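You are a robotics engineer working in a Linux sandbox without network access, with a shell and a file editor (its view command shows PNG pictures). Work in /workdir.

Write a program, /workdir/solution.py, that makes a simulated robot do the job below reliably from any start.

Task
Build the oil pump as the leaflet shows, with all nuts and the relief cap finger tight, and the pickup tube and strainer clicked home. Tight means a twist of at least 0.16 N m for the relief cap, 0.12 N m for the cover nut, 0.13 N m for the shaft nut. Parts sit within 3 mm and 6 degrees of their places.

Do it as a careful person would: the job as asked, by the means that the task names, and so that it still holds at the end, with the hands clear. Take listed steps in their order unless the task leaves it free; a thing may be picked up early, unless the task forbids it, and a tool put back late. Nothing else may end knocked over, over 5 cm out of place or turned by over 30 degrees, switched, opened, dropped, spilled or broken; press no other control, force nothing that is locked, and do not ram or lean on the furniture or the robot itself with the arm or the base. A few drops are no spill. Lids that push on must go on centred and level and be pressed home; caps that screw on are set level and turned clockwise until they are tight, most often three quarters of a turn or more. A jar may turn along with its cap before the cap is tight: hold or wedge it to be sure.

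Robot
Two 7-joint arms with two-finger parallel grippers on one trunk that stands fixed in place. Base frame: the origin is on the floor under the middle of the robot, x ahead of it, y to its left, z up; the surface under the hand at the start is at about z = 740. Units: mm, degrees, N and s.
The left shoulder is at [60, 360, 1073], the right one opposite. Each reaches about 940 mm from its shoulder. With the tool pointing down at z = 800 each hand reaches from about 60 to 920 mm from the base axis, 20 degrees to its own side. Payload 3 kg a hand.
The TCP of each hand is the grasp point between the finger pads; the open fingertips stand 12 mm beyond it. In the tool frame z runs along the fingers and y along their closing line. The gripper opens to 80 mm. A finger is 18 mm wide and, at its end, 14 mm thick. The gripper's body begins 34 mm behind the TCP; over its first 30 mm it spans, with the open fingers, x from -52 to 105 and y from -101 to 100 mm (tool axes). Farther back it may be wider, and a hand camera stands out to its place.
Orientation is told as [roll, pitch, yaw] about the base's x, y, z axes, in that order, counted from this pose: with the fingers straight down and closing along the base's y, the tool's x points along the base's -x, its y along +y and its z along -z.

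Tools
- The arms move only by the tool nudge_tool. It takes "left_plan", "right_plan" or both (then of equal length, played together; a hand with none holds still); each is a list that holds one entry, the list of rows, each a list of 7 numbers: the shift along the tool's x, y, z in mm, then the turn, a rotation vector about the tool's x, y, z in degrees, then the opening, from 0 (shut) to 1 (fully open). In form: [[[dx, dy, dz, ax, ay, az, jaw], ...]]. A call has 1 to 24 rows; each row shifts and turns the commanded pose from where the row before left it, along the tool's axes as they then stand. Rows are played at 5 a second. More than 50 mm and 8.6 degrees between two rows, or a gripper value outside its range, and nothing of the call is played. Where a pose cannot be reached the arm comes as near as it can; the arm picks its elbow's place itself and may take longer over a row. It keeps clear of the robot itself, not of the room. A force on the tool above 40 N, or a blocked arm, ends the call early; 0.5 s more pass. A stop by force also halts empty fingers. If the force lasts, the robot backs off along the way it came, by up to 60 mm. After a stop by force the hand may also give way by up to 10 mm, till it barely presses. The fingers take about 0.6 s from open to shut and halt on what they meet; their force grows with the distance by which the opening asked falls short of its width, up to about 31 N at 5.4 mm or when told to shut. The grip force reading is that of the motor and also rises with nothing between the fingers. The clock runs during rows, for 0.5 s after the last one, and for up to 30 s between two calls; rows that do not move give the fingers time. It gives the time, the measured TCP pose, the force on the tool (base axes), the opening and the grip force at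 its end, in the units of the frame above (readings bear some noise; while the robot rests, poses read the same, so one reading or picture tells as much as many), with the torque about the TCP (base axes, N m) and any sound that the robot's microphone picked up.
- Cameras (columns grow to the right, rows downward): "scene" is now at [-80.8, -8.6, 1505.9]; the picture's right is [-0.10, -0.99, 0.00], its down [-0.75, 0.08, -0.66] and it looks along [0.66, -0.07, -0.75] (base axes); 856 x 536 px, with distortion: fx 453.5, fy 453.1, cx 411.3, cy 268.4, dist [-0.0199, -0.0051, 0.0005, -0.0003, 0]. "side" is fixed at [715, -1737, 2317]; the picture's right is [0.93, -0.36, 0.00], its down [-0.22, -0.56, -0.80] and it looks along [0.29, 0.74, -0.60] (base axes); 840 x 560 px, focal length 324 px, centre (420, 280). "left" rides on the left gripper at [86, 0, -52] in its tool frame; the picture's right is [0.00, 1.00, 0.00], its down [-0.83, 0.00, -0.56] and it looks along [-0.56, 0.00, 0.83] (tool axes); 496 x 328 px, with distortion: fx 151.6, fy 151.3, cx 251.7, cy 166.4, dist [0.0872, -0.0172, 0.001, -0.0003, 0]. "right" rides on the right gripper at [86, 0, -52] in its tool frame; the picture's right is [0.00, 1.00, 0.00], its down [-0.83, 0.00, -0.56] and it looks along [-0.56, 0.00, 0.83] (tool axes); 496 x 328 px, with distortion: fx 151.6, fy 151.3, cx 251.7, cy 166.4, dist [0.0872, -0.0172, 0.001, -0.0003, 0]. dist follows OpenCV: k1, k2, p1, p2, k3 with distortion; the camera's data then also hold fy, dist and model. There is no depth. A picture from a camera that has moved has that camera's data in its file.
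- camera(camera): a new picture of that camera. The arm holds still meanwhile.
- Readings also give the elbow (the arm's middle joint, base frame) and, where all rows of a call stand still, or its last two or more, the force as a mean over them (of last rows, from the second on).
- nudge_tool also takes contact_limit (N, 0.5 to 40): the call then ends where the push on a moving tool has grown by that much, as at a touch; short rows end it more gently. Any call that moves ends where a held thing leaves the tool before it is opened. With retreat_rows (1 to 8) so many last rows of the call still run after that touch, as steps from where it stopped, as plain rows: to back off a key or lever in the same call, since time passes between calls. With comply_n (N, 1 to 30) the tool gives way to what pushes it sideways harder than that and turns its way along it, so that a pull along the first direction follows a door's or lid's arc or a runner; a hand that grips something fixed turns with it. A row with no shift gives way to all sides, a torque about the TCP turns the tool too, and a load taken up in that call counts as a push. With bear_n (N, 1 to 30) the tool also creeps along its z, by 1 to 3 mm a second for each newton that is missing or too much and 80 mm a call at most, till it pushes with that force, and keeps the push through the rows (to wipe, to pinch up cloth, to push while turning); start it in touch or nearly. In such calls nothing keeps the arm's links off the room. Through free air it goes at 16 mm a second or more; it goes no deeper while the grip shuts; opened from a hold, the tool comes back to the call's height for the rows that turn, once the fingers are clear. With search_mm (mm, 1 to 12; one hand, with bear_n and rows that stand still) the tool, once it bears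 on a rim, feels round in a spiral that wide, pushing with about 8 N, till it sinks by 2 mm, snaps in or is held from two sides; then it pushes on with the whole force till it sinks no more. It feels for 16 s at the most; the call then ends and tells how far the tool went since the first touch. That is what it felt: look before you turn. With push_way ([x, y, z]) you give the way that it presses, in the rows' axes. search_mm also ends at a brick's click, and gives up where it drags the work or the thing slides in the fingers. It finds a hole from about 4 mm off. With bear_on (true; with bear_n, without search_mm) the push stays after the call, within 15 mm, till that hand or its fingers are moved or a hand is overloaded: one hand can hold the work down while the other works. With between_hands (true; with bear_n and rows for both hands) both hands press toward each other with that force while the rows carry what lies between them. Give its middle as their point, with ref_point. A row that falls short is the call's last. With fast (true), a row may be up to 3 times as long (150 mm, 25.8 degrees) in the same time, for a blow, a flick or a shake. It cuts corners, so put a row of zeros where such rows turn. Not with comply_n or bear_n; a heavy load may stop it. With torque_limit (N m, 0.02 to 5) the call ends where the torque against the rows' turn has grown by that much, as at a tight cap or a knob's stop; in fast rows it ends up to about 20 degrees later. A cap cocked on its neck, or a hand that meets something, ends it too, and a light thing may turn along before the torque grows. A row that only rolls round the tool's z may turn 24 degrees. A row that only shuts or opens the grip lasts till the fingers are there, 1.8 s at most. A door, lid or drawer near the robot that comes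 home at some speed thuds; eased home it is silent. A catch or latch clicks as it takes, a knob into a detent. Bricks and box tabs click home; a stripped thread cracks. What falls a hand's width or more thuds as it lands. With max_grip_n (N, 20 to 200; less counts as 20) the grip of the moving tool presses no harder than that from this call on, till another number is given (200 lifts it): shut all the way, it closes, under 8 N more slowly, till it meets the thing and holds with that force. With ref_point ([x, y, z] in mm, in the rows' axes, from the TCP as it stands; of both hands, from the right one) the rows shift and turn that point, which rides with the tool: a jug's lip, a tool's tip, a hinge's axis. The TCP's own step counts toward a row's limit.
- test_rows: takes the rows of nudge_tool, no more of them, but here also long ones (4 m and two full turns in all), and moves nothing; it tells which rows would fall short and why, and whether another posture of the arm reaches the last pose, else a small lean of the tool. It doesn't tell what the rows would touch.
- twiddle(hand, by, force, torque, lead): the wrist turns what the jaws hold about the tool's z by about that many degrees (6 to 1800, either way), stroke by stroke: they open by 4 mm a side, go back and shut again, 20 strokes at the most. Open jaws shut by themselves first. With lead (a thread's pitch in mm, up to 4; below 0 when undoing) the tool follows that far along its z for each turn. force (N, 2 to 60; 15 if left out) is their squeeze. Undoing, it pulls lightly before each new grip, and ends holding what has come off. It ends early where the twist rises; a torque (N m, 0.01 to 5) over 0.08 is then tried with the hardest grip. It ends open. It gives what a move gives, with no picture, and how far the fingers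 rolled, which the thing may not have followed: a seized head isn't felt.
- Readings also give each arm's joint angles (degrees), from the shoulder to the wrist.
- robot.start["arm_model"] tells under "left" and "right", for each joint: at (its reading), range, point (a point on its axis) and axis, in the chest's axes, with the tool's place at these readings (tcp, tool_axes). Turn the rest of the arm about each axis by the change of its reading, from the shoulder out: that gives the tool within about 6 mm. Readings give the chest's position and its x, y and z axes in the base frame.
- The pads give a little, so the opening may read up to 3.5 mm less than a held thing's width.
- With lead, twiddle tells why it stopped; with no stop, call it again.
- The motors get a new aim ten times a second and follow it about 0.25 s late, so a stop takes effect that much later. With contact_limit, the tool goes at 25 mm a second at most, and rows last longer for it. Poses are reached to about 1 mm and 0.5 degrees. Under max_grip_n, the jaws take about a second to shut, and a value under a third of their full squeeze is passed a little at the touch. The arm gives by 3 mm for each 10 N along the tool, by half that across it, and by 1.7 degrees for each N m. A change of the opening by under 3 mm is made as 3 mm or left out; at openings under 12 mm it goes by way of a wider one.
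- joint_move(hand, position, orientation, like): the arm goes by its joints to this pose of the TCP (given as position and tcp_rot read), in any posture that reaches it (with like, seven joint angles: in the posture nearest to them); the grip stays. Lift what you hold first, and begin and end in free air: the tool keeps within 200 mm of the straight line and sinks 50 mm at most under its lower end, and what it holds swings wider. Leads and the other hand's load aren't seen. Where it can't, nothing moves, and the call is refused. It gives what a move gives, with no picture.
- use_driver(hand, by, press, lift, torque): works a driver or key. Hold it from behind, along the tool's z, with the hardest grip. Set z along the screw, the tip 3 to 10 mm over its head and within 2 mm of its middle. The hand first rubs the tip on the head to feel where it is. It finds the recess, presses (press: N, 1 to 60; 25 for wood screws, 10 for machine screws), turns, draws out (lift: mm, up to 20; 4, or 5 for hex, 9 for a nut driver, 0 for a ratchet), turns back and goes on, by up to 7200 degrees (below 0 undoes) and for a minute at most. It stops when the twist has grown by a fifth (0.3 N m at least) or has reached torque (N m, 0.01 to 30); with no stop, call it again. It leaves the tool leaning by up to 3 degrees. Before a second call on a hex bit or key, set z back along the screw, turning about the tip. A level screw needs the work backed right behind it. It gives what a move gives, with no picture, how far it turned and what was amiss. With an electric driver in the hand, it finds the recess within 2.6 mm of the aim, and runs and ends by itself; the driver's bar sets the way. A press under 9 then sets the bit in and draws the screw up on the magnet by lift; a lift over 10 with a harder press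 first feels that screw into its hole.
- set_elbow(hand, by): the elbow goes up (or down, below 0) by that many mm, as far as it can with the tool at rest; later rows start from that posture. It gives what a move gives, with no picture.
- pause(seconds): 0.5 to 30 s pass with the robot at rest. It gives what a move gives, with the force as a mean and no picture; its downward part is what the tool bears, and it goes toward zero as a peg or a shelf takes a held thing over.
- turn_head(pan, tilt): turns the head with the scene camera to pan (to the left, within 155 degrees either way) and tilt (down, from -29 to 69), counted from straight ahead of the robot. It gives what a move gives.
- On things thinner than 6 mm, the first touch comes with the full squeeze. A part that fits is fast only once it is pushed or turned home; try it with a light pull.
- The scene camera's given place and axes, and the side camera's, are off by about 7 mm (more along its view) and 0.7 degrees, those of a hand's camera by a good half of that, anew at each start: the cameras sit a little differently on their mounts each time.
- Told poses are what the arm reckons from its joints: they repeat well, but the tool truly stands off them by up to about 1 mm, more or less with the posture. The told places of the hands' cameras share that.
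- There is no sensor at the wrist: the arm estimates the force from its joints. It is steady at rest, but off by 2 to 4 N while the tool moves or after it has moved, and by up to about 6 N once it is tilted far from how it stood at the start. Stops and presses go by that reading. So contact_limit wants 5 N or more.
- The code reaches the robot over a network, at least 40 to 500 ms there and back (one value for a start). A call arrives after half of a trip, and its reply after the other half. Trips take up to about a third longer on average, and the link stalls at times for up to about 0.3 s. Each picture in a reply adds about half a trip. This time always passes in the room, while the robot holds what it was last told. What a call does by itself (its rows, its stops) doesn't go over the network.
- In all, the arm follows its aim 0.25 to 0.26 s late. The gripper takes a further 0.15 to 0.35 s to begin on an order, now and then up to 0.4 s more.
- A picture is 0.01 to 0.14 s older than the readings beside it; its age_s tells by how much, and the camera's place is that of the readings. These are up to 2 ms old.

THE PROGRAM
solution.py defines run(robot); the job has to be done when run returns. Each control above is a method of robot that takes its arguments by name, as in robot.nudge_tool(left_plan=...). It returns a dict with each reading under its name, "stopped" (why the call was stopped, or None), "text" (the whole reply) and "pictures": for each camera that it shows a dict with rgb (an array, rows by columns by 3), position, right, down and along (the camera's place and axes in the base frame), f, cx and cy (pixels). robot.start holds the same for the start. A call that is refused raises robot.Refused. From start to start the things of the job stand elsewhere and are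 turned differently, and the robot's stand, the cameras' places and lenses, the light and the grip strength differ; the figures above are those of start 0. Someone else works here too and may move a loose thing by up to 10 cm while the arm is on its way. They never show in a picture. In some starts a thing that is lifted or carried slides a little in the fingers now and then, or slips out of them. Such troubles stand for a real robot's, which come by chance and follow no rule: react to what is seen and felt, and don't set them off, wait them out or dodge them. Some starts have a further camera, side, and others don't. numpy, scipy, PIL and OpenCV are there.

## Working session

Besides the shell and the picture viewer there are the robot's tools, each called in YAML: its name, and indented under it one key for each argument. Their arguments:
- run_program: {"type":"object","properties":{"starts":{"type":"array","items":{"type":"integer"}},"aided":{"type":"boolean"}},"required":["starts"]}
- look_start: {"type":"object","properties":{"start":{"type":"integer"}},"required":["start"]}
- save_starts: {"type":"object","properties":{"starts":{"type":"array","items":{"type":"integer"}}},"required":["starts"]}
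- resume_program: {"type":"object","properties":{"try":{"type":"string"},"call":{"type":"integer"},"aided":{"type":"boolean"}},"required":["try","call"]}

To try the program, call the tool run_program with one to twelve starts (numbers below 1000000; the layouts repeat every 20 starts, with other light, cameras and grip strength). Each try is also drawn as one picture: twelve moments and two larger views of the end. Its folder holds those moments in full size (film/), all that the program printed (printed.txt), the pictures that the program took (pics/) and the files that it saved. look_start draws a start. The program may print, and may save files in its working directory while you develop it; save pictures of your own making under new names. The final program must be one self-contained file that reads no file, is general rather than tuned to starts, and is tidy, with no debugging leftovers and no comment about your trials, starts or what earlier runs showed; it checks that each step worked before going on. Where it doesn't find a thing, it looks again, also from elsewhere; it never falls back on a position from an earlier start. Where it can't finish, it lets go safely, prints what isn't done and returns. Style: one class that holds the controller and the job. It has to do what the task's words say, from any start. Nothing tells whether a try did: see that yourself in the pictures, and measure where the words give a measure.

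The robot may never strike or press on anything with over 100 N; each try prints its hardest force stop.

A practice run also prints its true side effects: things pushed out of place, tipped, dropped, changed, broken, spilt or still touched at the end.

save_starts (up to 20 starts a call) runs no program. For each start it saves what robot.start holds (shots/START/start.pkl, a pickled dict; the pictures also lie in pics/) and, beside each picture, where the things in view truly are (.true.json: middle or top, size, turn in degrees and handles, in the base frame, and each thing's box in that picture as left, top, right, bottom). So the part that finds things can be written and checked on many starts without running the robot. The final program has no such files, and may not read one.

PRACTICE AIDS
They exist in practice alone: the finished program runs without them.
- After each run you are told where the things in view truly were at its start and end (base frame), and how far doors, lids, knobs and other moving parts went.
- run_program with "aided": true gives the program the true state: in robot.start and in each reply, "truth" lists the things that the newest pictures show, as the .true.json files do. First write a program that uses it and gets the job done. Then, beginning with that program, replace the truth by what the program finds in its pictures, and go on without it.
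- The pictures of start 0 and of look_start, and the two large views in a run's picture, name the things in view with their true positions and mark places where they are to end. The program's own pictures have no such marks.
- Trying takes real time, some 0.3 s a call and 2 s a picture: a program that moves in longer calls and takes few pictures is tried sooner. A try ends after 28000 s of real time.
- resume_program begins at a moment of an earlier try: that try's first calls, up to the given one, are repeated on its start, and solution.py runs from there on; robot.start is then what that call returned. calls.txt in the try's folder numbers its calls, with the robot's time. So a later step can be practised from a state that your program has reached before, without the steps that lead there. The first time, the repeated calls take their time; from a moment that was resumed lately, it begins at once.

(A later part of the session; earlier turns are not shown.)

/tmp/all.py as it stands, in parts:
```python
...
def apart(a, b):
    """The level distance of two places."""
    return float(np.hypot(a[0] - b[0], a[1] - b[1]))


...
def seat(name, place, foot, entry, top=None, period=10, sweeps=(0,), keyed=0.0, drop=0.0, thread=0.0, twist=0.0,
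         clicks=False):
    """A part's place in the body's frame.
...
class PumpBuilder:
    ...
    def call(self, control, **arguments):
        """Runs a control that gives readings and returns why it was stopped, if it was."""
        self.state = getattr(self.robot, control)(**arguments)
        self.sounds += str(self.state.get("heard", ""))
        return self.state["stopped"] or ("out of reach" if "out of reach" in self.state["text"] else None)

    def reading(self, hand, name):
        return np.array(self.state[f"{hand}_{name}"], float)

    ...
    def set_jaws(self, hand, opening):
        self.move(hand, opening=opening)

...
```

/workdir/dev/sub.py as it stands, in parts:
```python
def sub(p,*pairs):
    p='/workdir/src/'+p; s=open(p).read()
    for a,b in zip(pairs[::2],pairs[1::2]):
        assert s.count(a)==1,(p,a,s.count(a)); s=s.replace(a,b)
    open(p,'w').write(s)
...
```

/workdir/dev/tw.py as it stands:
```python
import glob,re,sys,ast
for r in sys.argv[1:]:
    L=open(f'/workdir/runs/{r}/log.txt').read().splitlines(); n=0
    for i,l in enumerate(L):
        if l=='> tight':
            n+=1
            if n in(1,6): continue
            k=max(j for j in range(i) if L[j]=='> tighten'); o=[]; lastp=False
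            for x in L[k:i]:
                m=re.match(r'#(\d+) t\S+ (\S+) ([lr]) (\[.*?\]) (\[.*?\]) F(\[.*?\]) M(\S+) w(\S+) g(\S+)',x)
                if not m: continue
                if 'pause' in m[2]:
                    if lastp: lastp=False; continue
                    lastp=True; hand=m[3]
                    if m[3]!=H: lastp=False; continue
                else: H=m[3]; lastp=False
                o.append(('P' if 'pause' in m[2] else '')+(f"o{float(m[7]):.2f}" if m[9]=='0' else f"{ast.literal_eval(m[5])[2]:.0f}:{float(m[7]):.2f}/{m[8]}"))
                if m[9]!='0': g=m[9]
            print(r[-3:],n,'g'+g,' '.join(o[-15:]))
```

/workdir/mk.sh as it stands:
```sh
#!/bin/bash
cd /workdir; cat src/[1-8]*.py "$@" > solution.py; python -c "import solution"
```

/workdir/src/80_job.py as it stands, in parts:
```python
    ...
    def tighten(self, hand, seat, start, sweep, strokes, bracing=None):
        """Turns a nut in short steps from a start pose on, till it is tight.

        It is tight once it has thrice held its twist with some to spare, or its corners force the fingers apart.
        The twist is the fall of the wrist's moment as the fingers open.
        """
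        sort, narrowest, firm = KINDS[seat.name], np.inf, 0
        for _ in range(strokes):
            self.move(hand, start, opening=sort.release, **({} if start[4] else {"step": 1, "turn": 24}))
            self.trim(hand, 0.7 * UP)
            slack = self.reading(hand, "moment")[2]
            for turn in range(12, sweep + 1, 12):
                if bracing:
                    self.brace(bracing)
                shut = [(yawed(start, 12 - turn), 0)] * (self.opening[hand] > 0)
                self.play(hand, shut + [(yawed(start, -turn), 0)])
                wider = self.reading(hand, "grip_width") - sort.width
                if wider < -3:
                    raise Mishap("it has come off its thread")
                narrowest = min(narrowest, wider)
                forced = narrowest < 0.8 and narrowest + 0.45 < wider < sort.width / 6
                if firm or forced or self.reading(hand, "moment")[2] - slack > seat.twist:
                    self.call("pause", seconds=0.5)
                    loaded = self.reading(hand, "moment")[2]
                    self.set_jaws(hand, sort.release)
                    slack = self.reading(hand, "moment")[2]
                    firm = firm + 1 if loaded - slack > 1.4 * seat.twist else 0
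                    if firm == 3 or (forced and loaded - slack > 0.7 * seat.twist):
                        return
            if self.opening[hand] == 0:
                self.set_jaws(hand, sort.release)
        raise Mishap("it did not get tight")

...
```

```bash
cd /workdir; python dev/tw.py $(ls runs | grep -E '^03[46]_') 2>&1 | cut -c1-260 | head -100
```

```text
207 2 g32 o-0.05 128:-0.05/15.4 116:-0.07/15.4 104:-0.15/15.4 92:0.03/15.4 80:0.11/15.4 P80:0.09/15.4 o0.02 o0.05 128:0.19/15.4 P128:0.10/15.4 o0.03 117:0.17/16.0 P117:0.14/16.0 o-0.13
207 3 g33 o0.00 -19:-0.05/15.4 -31:0.07/15.4 -43:-0.06/15.4 -55:-0.06/15.4 o-0.08 o-0.09 -7:0.01/15.1 -19:0.03/15.1 -30:0.09/15.3 P-31:0.08/15.3 o0.08 -43:0.12/16.7 P-43:-0.05/16.7 o-0.16
207 4 g33 31:0.08/15.4 19:-0.07/15.4 7:-0.23/15.4 -5:-0.20/15.4 o-0.23 o0.08 44:0.21/15.4 P44:0.23/15.4 o0.06 32:0.14/15.8 P32:0.07/15.8 o-0.11 20:0.24/17.2 P20:0.17/17.2 o0.06
207 5 g33 P8:0.04/17.5 o-0.02 -4:0.09/17.2 P-4:0.07/17.2 o0.13 o-0.18 44:-0.29/16.0 P44:-0.34/16.0 o-0.21 32:0.36/15.8 P32:0.27/15.8 o0.05 20:0.23/17.1 P20:0.14/16.9 o-0.03
211 2 g27 -51:0.31/15.5 -63:0.27/15.5 o0.30 o0.33 -15:0.24/15.5 -27:0.39/15.5 -39:0.40/15.5 -51:0.32/15.5 -63:0.38/15.5 o0.29 o0.27 -15:0.39/15.5 -27:0.32/16.2 P-27:0.23/16.2 o0.08
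211 3 g27 -175:0.18/15.5 173:0.40/15.5 P173:0.38/15.5 o0.38 161:0.27/15.5 149:0.21/15.5 137:0.25/15.5 o0.18 o0.07 -175:0.36/15.5 P-175:0.30/15.5 o0.22 174:0.55/16.2 P173:0.47/16.2 o0.23
211 4 g27 o0.16 o0.25 55:0.19/15.2 43:0.27/15.2 31:0.15/15.2 19:0.33/15.2 7:0.37/15.2 o0.37 o0.10 55:0.40/15.5 P55:0.30/15.5 o0.18 43:0.46/16.2 P43:0.30/16.2 o0.13
211 5 g27 o0.21 o0.26 55:0.19/15.5 43:0.25/15.5 31:0.28/15.5 19:0.21/15.5 7:0.19/15.5 o0.26 o0.27 56:0.41/15.2 P55:0.32/15.2 o0.21 44:0.41/16.0 P44:0.31/16.0 o0.15
212 2 g36 o-0.06 128:-0.10/15.1 116:-0.22/15.1 104:-0.12/15.1 92:-0.19/15.1 80:-0.11/15.1 o-0.16 o-0.10 128:-0.05/15.1 116:0.23/15.4 P116:0.13/15.4 o-0.09 105:0.11/16.6 P104:0.08/16.6 o-0.09
212 3 g36 o-0.05 o0.20 -8:-0.08/15.4 -20:-0.07/15.4 -32:-0.06/15.4 -44:0.02/15.4 -56:0.05/15.4 o-0.07 o-0.04 -8:0.16/15.4 P-8:0.12/15.4 o0.05 -19:0.48/15.9 P-19:0.39/15.9 o0.05
212 4 g36 o-0.10 o0.08 43:0.08/15.4 31:0.02/15.4 19:-0.04/15.4 7:0.08/15.4 -5:0.03/15.4 o-0.03 o-0.04 43:0.09/15.1 P43:-0.01/15.1 o-0.21 32:0.20/15.8 P31:-0.01/15.8 o-0.17
212 5 g36 o-0.14 44:-0.07/15.1 32:-0.25/15.1 20:-0.11/15.1 9:-0.18/15.1 -3:-0.10/15.1 o-0.09 o-0.07 45:0.03/15.1 33:0.30/15.4 P33:0.17/15.4 o-0.08 21:0.23/16.6 P21:0.12/16.8 o-0.03
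213 2 g26 o-0.06 128:-0.10/15.5 116:0.02/15.5 104:-0.06/15.5 92:-0.04/15.5 80:0.10/15.5 P80:0.08/15.5 o-0.01 o-0.12 128:0.13/15.5 P128:0.06/15.5 o-0.02 116:0.27/16.2 P116:0.15/16.2 o-0.01
213 3 g26 o-0.03 -7:-0.10/15.5 -20:-0.13/15.5 -32:-0.20/15.5 -44:-0.05/15.5 -56:0.15/15.5 P-56:0.13/15.5 o0.06 o0.10 -7:0.32/15.5 P-7:0.17/15.5 o0.08 -19:0.24/16.3 P-19:0.27/16.3 o0.06
213 4 g26 o0.00 o0.10 -137:-0.02/15.5 -149:-0.09/15.5 -161:0.03/15.5 -174:0.12/15.5 175:-0.03/15.5 o-0.05 o-0.15 -137:0.06/15.5 P-137:0.08/15.5 o0.00 -149:0.32/16.2 P-149:0.18/16.2 o-0.11
213 5 g25 o-0.02 43:-0.04/15.5 31:-0.01/15.5 19:-0.04/15.5 7:-0.05/15.5 -5:0.10/15.5 P-5:0.10/15.5 o0.11 o-0.07 43:0.09/15.5 P43:-0.01/15.5 o-0.18 31:0.22/16.3 P31:0.02/16.3 o-0.13
214 2 g27 o0.09 o0.02 130:0.00/15.2 118:-0.05/15.2 106:-0.13/15.2 94:0.00/15.2 83:0.06/15.2 o-0.01 o-0.05 131:0.11/15.2 P131:0.03/15.2 o-0.03 119:0.30/16.1 P119:0.19/16.1 o0.06
214 3 g27 o0.01 o0.04 175:0.09/15.5 163:0.03/15.5 151:-0.07/15.5 139:0.03/15.5 128:-0.01/15.5 o-0.04 o-0.01 176:0.15/15.5 P176:0.03/15.5 o-0.06 164:0.28/16.4 P164:0.15/16.4 o-0.02
214 4 g27 9:-0.01/15.5 -3:0.06/15.5 o0.09 o0.00 46:0.04/15.5 34:-0.05/15.5 22:-0.08/15.5 10:-0.04/15.5 -2:-0.03/15.5 o-0.02 o0.08 46:0.15/15.5 34:0.13/16.1 P34:0.22/16.1 o0.00
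214 5 g27 o-0.05 o-0.03 46:0.02/15.5 34:0.04/15.5 21:-0.03/15.5 9:-0.06/15.5 -2:0.06/15.5 o0.02 o-0.03 46:0.21/15.5 P45:0.12/15.5 o0.03 34:0.37/16.4 P34:0.27/16.4 o0.07
215 2 g32 o-0.10 131:-0.09/15.4 119:-0.21/15.4 107:-0.12/15.4 95:-0.10/15.4 83:0.10/15.4 P83:0.07/15.4 o0.02 o-0.03 131:0.26/15.4 P131:0.26/15.4 o0.01 119:0.27/15.9 P119:0.16/15.9 o-0.03
215 3 g32 o0.05 o0.04 176:0.03/15.4 164:-0.06/15.4 152:-0.02/15.4 140:0.08/15.4 128:0.06/15.4 o0.01 o-0.12 176:0.26/15.2 P176:0.16/15.2 o0.12 164:0.23/15.9 P164:0.13/15.9 o-0.07
215 4 g32 o-0.02 o0.07 46:0.05/15.4 34:-0.08/15.4 22:-0.04/15.4 10:-0.09/15.4 -2:-0.13/15.4 o-0.04 o-0.16 46:0.17/15.4 P46:0.03/15.4 o-0.05 34:0.17/15.9 P34:0.16/15.9 o-0.09
215 5 g32 o0.01 o-0.07 46:0.04/15.4 34:-0.09/15.4 22:-0.12/15.4 10:-0.20/15.4 -2:-0.01/15.4 o-0.04 o0.07 46:0.22/15.4 P46:0.08/15.4 o0.05 35:0.47/15.9 P34:0.28/15.9 o0.10
216 2 g28 -86:-0.08/15.6 -98:0.02/15.6 o0.03 o0.09 -50:0.07/15.6 -62:0.11/15.6 -74:0.08/15.6 -86:0.11/15.6 -98:0.06/15.6 o0.15 o0.11 -50:0.16/15.3 -61:0.29/16.0 P-62:0.20/16.0 o0.01
216 3 g28 139:-0.26/15.3 127:0.02/15.3 o0.02 o-0.11 175:-0.15/15.3 164:-0.14/15.3 151:-0.10/15.3 140:-0.28/15.3 128:-0.04/15.3 o-0.10 o0.04 176:-0.01/15.3 164:0.16/16.0 P164:0.06/16.0 o-0.16
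216 4 g28 22:-0.14/15.6 9:0.02/15.6 -2:-0.19/15.6 o0.00 o-0.33 45:-0.05/15.6 P45:-0.04/15.6 o-0.14 34:-0.04/15.6 22:0.20/15.6 P22:0.20/15.6 o-0.02 10:-0.04/17.0 P10:0.03/17.0 o-0.07
216 5 g28 21:-0.14/15.6 9:-0.15/15.6 -3:0.09/15.6 P-3:0.08/15.6 o-0.01 o-0.14 45:0.25/15.6 P45:0.08/15.6 o0.02 34:0.19/16.3 P34:0.03/16.3 o-0.01 22:0.19/17.3 P22:0.15/17.3 o-0.03
217 2 g43 o0.14 100:0.19/14.9 88:0.24/14.9 75:0.16/14.9 63:0.21/14.9 52:0.24/14.9 o0.24 o0.12 112:0.11/14.9 88:0.63/15.2 P88:0.61/15.2 o0.23 76:0.67/16.5 P76:0.49/16.5 o0.30
217 3 g43 o0.22 155:0.28/14.9 142:0.26/14.9 130:0.23/14.9 119:0.16/14.9 107:0.18/14.9 o0.12 o0.28 155:0.37/14.9 144:0.59/15.2 P143:0.43/15.2 o0.17 131:0.54/16.5 P131:0.42/16.5 o0.20
217 4 g44 13:0.22/14.9 1:0.13/14.9 -12:0.18/14.9 -23:0.30/14.9 o0.26 o0.11 25:0.39/14.9 P25:0.21/14.9 o0.16 13:0.69/15.2 P13:0.47/15.2 o0.20 1:0.58/16.5 P1:0.45/16.5 o0.26
217 5 g43 -168:0.13/14.9 -180:0.17/14.9 168:0.18/14.9 156:0.14/14.9 o0.10 o0.13 -155:0.51/14.9 P-155:0.32/14.9 o0.27 -167:0.78/15.2 P-167:0.55/15.2 o0.28 -179:0.62/16.5 P-179:0.57/16.5 o0.32
218 2 g29 -166:-0.17/15.5 -178:-0.02/15.5 P-178:-0.03/15.5 o-0.01 170:-0.02/15.5 158:-0.06/15.5 146:0.05/15.5 o0.09 o-0.20 -166:0.03/15.5 P-166:0.04/15.5 o-0.11 -178:0.14/16.0 P-178:0.05/16.0 o-0.15
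218 3 g30 o-0.03 o-0.04 64:-0.04/15.5 52:-0.06/15.5 40:0.02/15.5 28:0.03/15.5 16:0.02/15.5 o0.00 o-0.15 64:0.16/15.5 P64:0.01/15.5 o-0.03 52:0.28/16.4 P52:0.18/16.2 o-0.04
218 4 g29 o0.02 o-0.09 114:-0.05/15.5 102:-0.03/15.5 90:-0.02/15.5 78:-0.08/15.5 66:0.02/15.5 o-0.01 o-0.02 114:0.20/15.5 P114:0.13/15.5 o0.04 102:0.23/16.2 P102:0.14/16.2 o-0.02
218 5 g29 o-0.08 o0.05 114:-0.05/15.1 102:-0.03/15.1 90:-0.09/15.1 78:-0.12/15.1 66:-0.15/15.1 o-0.15 o0.05 114:0.20/15.5 P114:0.10/15.5 o0.01 102:0.43/16.2 P102:0.25/16.2 o0.08
219 2 g32 -81:-0.01/15.2 -93:0.03/15.2 o0.04 o0.02 -44:0.03/15.2 -57:0.09/15.6 -69:0.09/15.2 -81:0.09/15.2 -92:-0.03/15.2 o-0.02 o0.09 -44:0.07/15.6 -56:0.41/16.0 P-56:0.25/16.0 o0.07
219 3 g32 145:-0.03/15.2 133:-0.03/15.2 o-0.02 o-0.03 -179:-0.05/15.2 169:-0.06/15.2 157:0.04/15.2 145:-0.04/15.2 133:-0.10/15.2 o-0.07 o-0.07 -179:0.04/15.2 170:0.30/16.0 P169:0.16/16.0 o-0.03
219 4 g32 o0.01 o0.06 51:-0.08/15.2 39:0.00/15.2 27:0.01/15.2 15:-0.11/15.2 3:0.04/15.2 o-0.02 o-0.02 51:0.16/15.6 P51:0.17/15.6 o0.08 40:0.33/16.0 P39:0.23/16.0 o-0.04
219 5 g32 P-154:0.02/17.2 o0.01 -166:0.27/17.6 P-166:0.23/17.6 o0.16 -178:-0.08/17.2 P-178:-0.08/17.2 o0.05 o0.09 -130:-0.11/16.0 P-130:-0.17/16.0 o0.08 -141:0.38/16.0 P-141:0.31/16.0 o0.08
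227 2 g25 P80:0.09/15.6 o-0.04 o-0.11 128:-0.11/15.2 116:-0.10/15.2 104:0.00/15.2 92:-0.09/15.2 80:-0.11/15.2 o-0.09 o-0.07 128:-0.23/15.2 116:0.02/15.2 104:0.24/16.0 P104:0.11/16.0 o-0.07
227 3 g25 -43:-0.17/15.6 -55:-0.19/15.6 o-0.06 o-0.07 -7:-0.12/15.6 -19:0.00/15.6 -31:-0.08/15.6 -43:-0.07/15.6 -55:-0.04/15.6 o-0.08 o0.04 -7:-0.04/15.6 -19:0.18/16.4 P-19:0.25/16.4 o-0.17
227 4 g25 o0.11 o0.04 43:-0.03/15.6 31:0.01/15.6 19:-0.04/15.6 7:-0.25/15.6 -5:-0.06/15.6 o-0.07 o-0.09 43:0.19/15.6 P43:0.09/15.6 o-0.06 31:0.12/16.4 P31:0.00/16.4 o-0.11
227 5 g25 7:-0.22/15.6 -5:-0.16/15.6 o-0.13 o-0.08 43:-0.02/15.6 31:-0.07/15.6 19:-0.03/15.6 7:-0.13/15.6 -5:-0.21/15.6 o-0.18 o0.00 43:0.08/15.6 31:0.20/16.4 P31:0.17/16.4 o-0.12
312 2 g37 111:-0.14/15.5 99:-0.11/15.5 87:-0.16/15.5 75:-0.09/15.5 o-0.11 o-0.18 123:0.03/15.5 P123:-0.08/15.5 o-0.16 111:0.38/15.5 P111:0.23/15.5 o-0.05 99:0.18/16.7 P99:0.03/16.7 o-0.14
312 3 g37 -20:0.06/15.5 -32:0.08/15.5 -44:0.35/15.5 -56:0.40/15.5 o0.20 o0.00 -7:0.55/15.5 P-8:0.42/15.5 o0.30 -19:0.50/15.5 P-19:0.55/15.5 o0.16 -31:0.38/17.1 P-32:0.20/17.1 o0.03
312 4 g37 P19:-0.16/15.5 o-0.16 6:-0.08/15.5 -6:-0.04/15.5 o-0.03 o-0.10 43:0.08/15.5 P43:-0.01/15.5 o-0.14 31:0.39/15.8 P31:0.29/15.8 o-0.07 19:0.25/17.1 P19:0.13/17.1 o-0.02
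312 5 g37 30:-0.17/15.5 19:-0.18/15.5 7:-0.08/15.5 -5:-0.25/15.5 o-0.12 o-0.27 43:-0.09/15.2 P43:-0.05/15.2 o-0.19 32:0.32/15.2 P31:0.16/15.2 o-0.13 19:0.06/16.7 P19:0.02/16.7 o-0.15
313 2 g44 P98:-0.05/15.1 o-0.07 86:0.03/15.1 74:-0.08/15.1 o-0.14 o-0.05 122:0.07/15.1 P122:-0.04/15.1 o-0.11 111:0.30/15.1 P111:0.21/15.4 o-0.01 99:0.23/16.5 P99:0.20/16.5 o-0.01
313 3 g42 o-0.05 o0.08 -8:-0.12/15.4 -20:-0.14/15.4 -32:0.05/15.4 -43:0.23/15.4 P-43:0.20/15.4 o-0.06 -55:0.60/15.4 P-55:0.41/15.4 o0.24 o0.19 -7:0.48/16.7 P-8:0.30/16.7 o0.15
313 4 g43 o0.09 -138:0.10/15.4 -150:0.07/15.4 -161:-0.07/15.4 -174:0.02/15.4 175:-0.08/15.4 o-0.05 o0.11 -137:0.11/15.4 -149:0.31/15.4 P-149:0.13/15.4 o-0.05 -161:0.27/16.7 P-161:0.30/16.7 o0.00
313 5 g43 6:-0.03/15.4 -6:-0.10/15.4 o-0.09 o-0.10 42:-0.13/15.4 30:0.13/15.4 P30:0.11/15.4 o0.08 18:0.15/15.4 7:0.24/15.7 P6:0.07/15.7 o-0.26 -6:0.23/17.0 P-6:0.16/17.0 o-0.03
314 2 g45 P102:0.01/15.3 o0.03 90:-0.06/15.3 78:-0.10/15.3 o-0.11 o-0.07 126:0.11/15.3 P126:-0.01/15.3 o-0.08 114:0.42/15.5 P114:0.20/15.5 o0.00 103:0.40/16.4 P102:0.30/16.4 o-0.05
314 3 g46 163:-0.08/15.3 151:-0.19/15.3 139:-0.07/15.3 127:-0.09/15.3 o-0.14 o-0.11 176:0.26/15.3 P175:0.20/15.3 o0.06 164:0.42/15.5 P164:0.28/15.5 o-0.03 152:0.27/16.4 P151:0.21/16.4 o-0.09
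314 4 g45 P22:0.08/15.3 o0.09 10:-0.18/15.3 -2:0.02/15.3 o0.11 o-0.03 46:0.16/15.3 P46:0.02/15.3 o-0.02 35:0.42/15.5 P35:0.22/15.5 o-0.09 23:0.42/16.6 P23:0.29/16.6 o0.00
314 5 g45 34:-0.01/15.3 22:0.00/15.3 10:0.02/15.3 -2:-0.13/15.3 o-0.10 o-0.13 46:0.21/14.9 P46:0.12/14.9 o0.07 35:0.48/15.1 P34:0.32/15.1 o0.01 23:0.53/16.0 P23:0.45/16.0 o0.08
315 2 g41 114:0.11/15.3 102:0.11/15.3 89:0.16/15.3 77:0.14/15.3 o0.02 o0.07 126:0.36/15.3 P126:0.18/15.3 o0.16 114:0.44/15.5 P114:0.21/15.5 o-0.02 102:0.56/16.6 P102:0.36/16.6 o0.13
315 3 g41 162:0.16/15.3 150:0.05/15.3 138:0.10/15.3 126:0.09/15.3 o0.06 o0.09 174:0.34/15.3 P174:0.26/15.3 o0.16 163:0.56/15.5 P163:0.39/15.5 o0.12 150:0.40/16.7 P150:0.35/16.7 o0.14
315 4 g41 o0.19 o0.26 44:0.10/14.9 32:0.05/14.9 20:-0.02/14.9 8:0.11/14.9 -4:0.07/14.9 o0.08 o0.05 45:0.32/15.3 P45:0.24/15.1 o0.15 33:0.68/15.5 P33:0.70/15.5 o0.28
315 5 g41 32:0.15/15.3 20:0.18/15.3 P20:0.17/15.3 o0.21 8:0.03/15.3 -4:0.13/15.3 o0.10 o0.28 45:0.29/15.3 33:0.57/15.5 P33:0.30/15.5 o0.15 21:0.38/16.7 P21:0.33/16.7 o0.10
316 2 g31 -91:0.06/15.5 -103:0.06/15.5 o0.03 o0.14 -55:0.04/15.5 -67:0.12/15.5 -79:-0.01/15.5 -91:0.06/15.5 -103:0.14/15.5 o0.15 o0.03 -55:0.15/15.5 -66:0.39/15.8 P-66:0.24/15.8 o0.01
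316 3 g32 o-0.23 175:0.00/15.3 P175:0.01/15.3 o-0.10 163:-0.15/15.3 151:-0.08/15.3 139:-0.20/15.5 127:-0.20/15.3 o-0.22 o0.08 175:0.08/15.1 164:0.18/15.5 151:0.28/16.8 P151:0.19/16.8 o0.01
316 4 g31 -4:-0.21/15.1 o-0.18 o-0.14 44:-0.16/15.1 33:-0.10/15.1 20:-0.30/15.1 8:-0.19/15.1 -4:-0.13/15.1 o-0.11 o0.02 45:0.07/15.1 33:0.10/15.5 21:-0.01/16.8 P21:-0.20/16.8 o-0.32
316 5 g31 o-0.12 o-0.05 44:-0.09/15.3 33:-0.20/15.3 21:-0.25/15.3 9:-0.25/15.3 -3:-0.07/15.3 o-0.16 o-0.12 45:0.16/15.5 P45:0.10/15.5 o-0.04 33:0.26/16.0 P33:-0.01/16.0 o-0.15
317 2 g32 64:0.09/15.6 52:-0.02/15.6 o0.00 o0.03 100:0.03/15.6 88:0.10/15.6 76:0.31/15.6 P76:0.24/15.6 o-0.04 64:0.27/16.7 P64:0.00/16.7 o-0.03 52:0.11/17.5 P52:0.08/17.5 o-0.06
317 3 g33 o-0.04 155:0.03/15.6 143:-0.01/15.6 131:0.00/15.6 119:0.02/15.6 107:0.00/15.6 o-0.05 o0.01 155:0.08/15.6 144:0.33/16.0 P144:0.17/16.0 o0.00 132:0.16/17.1 P131:0.14/17.1 o0.01
317 4 g32 13:0.06/15.6 1:0.04/15.6 -11:0.02/15.6 -23:0.01/15.6 o0.04 o0.01 25:0.17/15.6 P25:0.09/15.6 o0.05 14:0.32/15.6 P14:0.20/15.6 o0.02 2:0.17/16.7 P2:0.10/16.7 o-0.03
317 5 g32 o-0.01 169:0.05/17.5 P169:-0.04/17.5 o-0.02 157:-0.04/17.1 P157:-0.07/17.1 o-0.02 o-0.02 -155:-0.16/16.0 -166:0.17/16.0 P-166:0.06/16.0 o-0.07 -179:0.22/17.1 P-179:0.13/17.1 o-0.01
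318 2 g26 o0.12 o0.10 -166:0.08/15.5 -178:0.08/15.5 170:0.11/15.5 158:0.11/15.5 146:0.16/15.5 o0.16 o-0.01 -165:0.13/15.5 P-166:0.00/15.5 o-0.07 -177:0.21/16.2 P-177:0.09/16.2 o-0.07
318 3 g26 o0.19 41:0.16/15.1 29:0.08/15.1 16:0.14/15.1 o0.08 o0.03 65:0.28/15.1 P65:0.18/15.1 o0.18 53:0.40/16.2 P53:0.26/16.2 o0.18 41:0.27/17.3 P41:0.24/17.3 o0.10
318 4 g26 66:0.18/15.5 o0.16 o0.15 114:0.07/15.1 102:-0.06/15.1 90:-0.01/15.1 79:0.04/15.1 66:0.18/15.1 o0.15 o0.06 114:0.09/15.1 102:0.16/15.1 91:0.36/15.8 P91:0.26/15.8 o0.11
318 5 g26 o0.14 o0.00 115:0.00/15.1 103:0.00/15.1 91:0.10/15.1 79:0.09/15.1 67:0.02/15.1 o0.04 o0.01 115:0.22/15.1 P115:0.14/15.1 o0.08 104:0.38/15.8 P103:0.24/15.8 o0.05
319 2 g27 o0.00 o-0.05 -49:-0.04/15.6 -62:-0.08/15.6 -74:-0.02/15.6 -85:0.04/15.6 -98:-0.06/15.6 o-0.05 o0.00 -49:0.13/15.6 P-49:0.09/15.6 o-0.07 -61:0.22/16.2 P-61:0.07/16.2 o-0.08
319 3 g26 o0.25 o0.17 -179:0.13/15.6 169:0.10/15.6 157:-0.02/15.6 145:0.17/15.6 133:0.17/15.6 o0.25 o0.02 -178:0.19/15.3 P-179:0.19/15.3 o0.07 170:0.36/15.9 P170:0.25/15.9 o0.05
319 4 g27 o0.16 o0.07 52:0.01/15.3 40:0.00/15.3 28:0.04/15.3 16:0.11/15.3 4:0.14/15.3 o0.14 o-0.03 52:0.21/15.3 P52:0.16/15.3 o0.07 40:0.44/15.9 P40:0.22/15.9 o0.12
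319 5 g27 o0.10 o-0.10 -130:0.02/15.6 P-129:0.03/15.6 o0.04 -142:-0.17/15.6 -154:0.00/15.6 -166:-0.08/15.6 -178:-0.02/15.6 o0.00 o0.04 -129:0.15/15.6 -141:0.26/16.2 P-142:0.11/16.2 o-0.04
321 2 g37 -176:0.22/15.6 P-176:0.21/15.6 o0.15 172:0.10/15.6 o0.10 o0.08 -139:0.34/15.2 P-140:0.25/15.2 o0.15 -151:0.56/15.2 P-151:0.40/15.2 o-0.03 -163:0.43/16.3 P-163:0.32/16.3 o0.13
321 3 g36 P50:0.16/17.5 o0.10 37:0.05/17.5 P37:0.01/17.5 o-0.06 o-0.26 85:-0.01/16.3 P85:-0.04/16.3 o-0.07 74:0.20/15.6 P74:0.11/15.6 o-0.11 62:0.35/16.7 P62:0.10/16.7 o-0.01
321 4 g37 111:-0.08/15.2 99:-0.07/15.2 87:0.02/15.2 P87:-0.03/15.2 o0.02 o-0.05 136:0.16/15.2 P135:0.10/15.2 o0.01 124:0.31/15.2 P124:0.07/15.2 o-0.09 112:0.18/16.7 P112:0.07/16.7 o-0.11
321 5 g37 124:-0.14/15.6 111:-0.01/15.6 100:-0.09/15.6 88:-0.08/15.6 o0.02 o-0.02 136:0.13/15.2 P136:0.04/15.2 o-0.05 124:0.26/15.2 P124:0.17/15.2 o-0.11 112:0.14/16.3 P112:0.02/16.3 o-0.18
327 2 g46 o-0.02 123:0.03/15.4 111:0.00/15.4 99:-0.13/15.4 87:0.03/15.4 75:-0.01/15.4 o0.05 o0.02 123:0.04/15.4 112:0.48/15.4 P112:0.33/15.4 o0.12 100:0.43/16.6 P99:0.30/16.6 o0.08
327 3 g45 o0.02 -7:0.02/15.4 -19:-0.05/15.4 -31:-0.05/15.4 -43:0.03/15.4 -55:-0.05/15.4 o-0.10 o0.09 -7:0.17/15.0 -18:0.44/15.2 P-19:0.29/15.2 o0.06 -31:0.37/16.4 P-31:0.28/16.4 o0.01
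327 4 g46 P7:0.09/17.2 o0.03 -5:0.15/17.0 P-5:0.02/17.0 o0.13 o-0.02 43:-0.07/16.0 P42:-0.11/15.8 o0.15 32:0.53/15.1 P32:0.36/15.1 o0.17 20:0.27/16.4 P20:0.22/16.4 o0.02
327 5 g45 31:0.18/15.4 19:0.01/15.4 7:0.14/15.4 -5:0.00/15.4 o0.09 o0.15 44:0.33/15.4 P43:0.19/15.4 o0.11 32:0.55/15.4 P32:0.36/15.4 o0.16 20:0.48/16.7 P20:0.30/16.7 o0.11
331 2 g32 o-0.07 o-0.04 -5:-0.15/15.4 -17:-0.13/15.4 -29:-0.08/15.4 -41:-0.27/15.4 -53:0.03/15.4 o0.02 o-0.03 -5:0.32/15.4 P-5:0.21/15.4 o0.10 -17:0.16/16.0 P-17:0.12/16.0 o-0.10
331 3 g32 5:0.16/15.4 -7:0.10/15.4 -19:0.32/15.4 P-19:0.33/15.4 o0.34 -31:0.24/15.4 -43:0.27/15.4 o0.26 o0.18 5:0.34/15.4 P5:0.30/15.4 o0.12 -6:0.51/16.0 P-7:0.40/16.0 o0.21
331 4 g32 o-0.19 o-0.07 55:0.02/15.4 42:-0.03/15.4 31:-0.16/15.4 18:-0.12/15.4 7:-0.08/15.0 o-0.06 o-0.10 55:0.08/15.4 P55:0.03/15.4 o-0.09 43:0.32/15.7 P43:0.19/15.7 o-0.02
331 5 g32 o-0.10 o-0.05 55:0.05/15.0 43:-0.06/15.0 31:-0.21/15.0 19:-0.09/15.0 7:-0.13/15.0 o-0.03 o-0.17 55:0.09/15.4 P55:0.01/15.4 o-0.06 44:0.16/15.7 P43:0.25/15.7 o0.00
339 2 g45 P-73:0.26/15.4 o0.26 -85:0.22/15.4 -97:0.18/15.4 o0.19 o0.27 -49:0.50/15.4 P-49:0.36/15.4 o0.28 -60:0.59/15.4 P-61:0.34/15.4 o0.14 -73:0.53/16.5 P-73:0.38/16.5 o0.24
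339 3 g45 157:-0.07/15.1 145:0.01/15.1 133:0.04/15.1 o0.06 o-0.03 -179:0.07/15.1 169:0.16/15.1 P169:0.02/15.1 o-0.09 158:0.46/15.1 P157:0.23/15.1 o0.04 146:0.49/16.2 P145:0.33/16.2 o0.03
339 4 g45 39:-0.01/15.1 27:0.03/15.1 15:0.05/15.1 3:0.02/15.1 o-0.03 o-0.11 51:0.14/15.1 P51:0.04/15.1 o-0.02 40:0.36/15.1 P39:0.18/15.1 o-0.06 28:0.42/16.5 P27:0.12/16.5 o0.03
339 5 g45 -141:0.20/15.4 -153:0.13/15.4 -165:0.02/15.4 -177:-0.02/15.4 o0.01 o0.15 -129:0.37/15.4 P-129:0.26/15.4 o0.20 -140:0.72/15.4 P-141:0.56/15.4 o0.24 -152:0.52/16.5 P-152:0.43/16.5 o0.19
```

```bash
cd /workdir; cat dev/sub.py; cp -r src /tmp/src036; python - <<'E'
exec(open('dev/sub.py').read())
sub('80_job.py',
'''        It is tight once it has thrice held its twist with some to spare, or its corners force the fingers apart.
        The twist is the fall of the wrist's moment as the fingers open.
''',
'''        It is tight once it has held its twist with some to spare, thrice or till its corners force the fingers apart.
        The twist is the fall of the wrist's moment as the fingers open.
''',
'''            slack = self.reading(hand, "moment")[2]
            for turn in range(12, sweep + 1, 12):
''',
'''            slack, twists = self.reading(hand, "moment")[2], []
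            for turn in range(12, sweep + 1, 12):
''',
'''                if firm or forced or self.reading(hand, "moment")[2] - slack > seat.twist:
                    self.call("pause", seconds=0.5)
                    loaded = self.reading(hand, "moment")[2]
                    self.set_jaws(hand, sort.release)
                    slack = self.reading(hand, "moment")[2]
                    firm = firm + 1 if loaded - slack > 1.4 * seat.twist else 0
                    if firm == 3 or (forced and loaded - slack > 0.7 * seat.twist):
                        return
''',
'''                twists.append(0.0)
                if firm or forced or self.reading(hand, "moment")[2] - slack > seat.twist:
                    self.call("pause", seconds=0.5)
                    loaded = self.reading(hand, "moment")[2]
                    self.set_jaws(hand, sort.release)
                    slack = self.reading(hand, "moment")[2]
                    twists[-1] = loaded - slack
                    firm = firm + 1 if twists[-1] > 1.4 * seat.twist else 0
                    if firm == 3 or (forced and twists[-1] > 0 and max(twists[-2:]) > 1.2 * seat.twist):
                        return
''')
E
sed -n 305,340p src/80_job.py; awk 'length>120' src/*.py
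```

```text
def sub(p,*pairs):
    p='/workdir/src/'+p; s=open(p).read()
    for a,b in zip(pairs[::2],pairs[1::2]):
        assert s.count(a)==1,(p,a,s.count(a)); s=s.replace(a,b)
    open(p,'w').write(s)
def cut(p,a,b,new):
    p='/workdir/src/'+p; s=open(p).read(); i=s.index(a); k=s.index(b,i+1) if b else len(s)
    open(p,'w').write(s[:i]+new+s[k:])
    def tighten(self, hand, seat, start, sweep, strokes, bracing=None):
        """Turns a nut in short steps from a start pose on, till it is tight.

        It is tight once it has held its twist with some to spare, thrice or till its corners force the fingers apart.
        The twist is the fall of the wrist's moment as the fingers open.
        """
        sort, narrowest, firm = KINDS[seat.name], np.inf, 0
        for _ in range(strokes):
            self.move(hand, start, opening=sort.release, **({} if start[4] else {"step": 1, "turn": 24}))
            self.trim(hand, 0.7 * UP)
            slack, twists = self.reading(hand, "moment")[2], []
            for turn in range(12, sweep + 1, 12):
                if bracing:
                    self.brace(bracing)
                shut = [(yawed(start, 12 - turn), 0)] * (self.opening[hand] > 0)
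                self.play(hand, shut + [(yawed(start, -turn), 0)])
                wider = self.reading(hand, "grip_width") - sort.width
                if wider < -3:
                    raise Mishap("it has come off its thread")
                narrowest = min(narrowest, wider)
                forced = narrowest < 0.8 and narrowest + 0.45 < wider < sort.width / 6
                twists.append(0.0)
                if firm or forced or self.reading(hand, "moment")[2] - slack > seat.twist:
                    self.call("pause", seconds=0.5)
                    loaded = self.reading(hand, "moment")[2]
                    self.set_jaws(hand, sort.release)
                    slack = self.reading(hand, "moment")[2]
                    twists[-1] = loaded - slack
                    firm = firm + 1 if twists[-1] > 1.4 * seat.twist else 0
                    if firm == 3 or (forced and twists[-1] > 0 and max(twists[-2:]) > 1.2 * seat.twist):
                        return
            if self.opening[hand] == 0:
                self.set_jaws(hand, sort.release)
        raise Mishap("it did not get tight")

    def brace(self, way):
```

```bash
cd /workdir; ./mk.sh dev/hook.py dev/full.py; python -c "import ast;ast.parse(open('solution.py').read())"
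```

```text
(no output)
```

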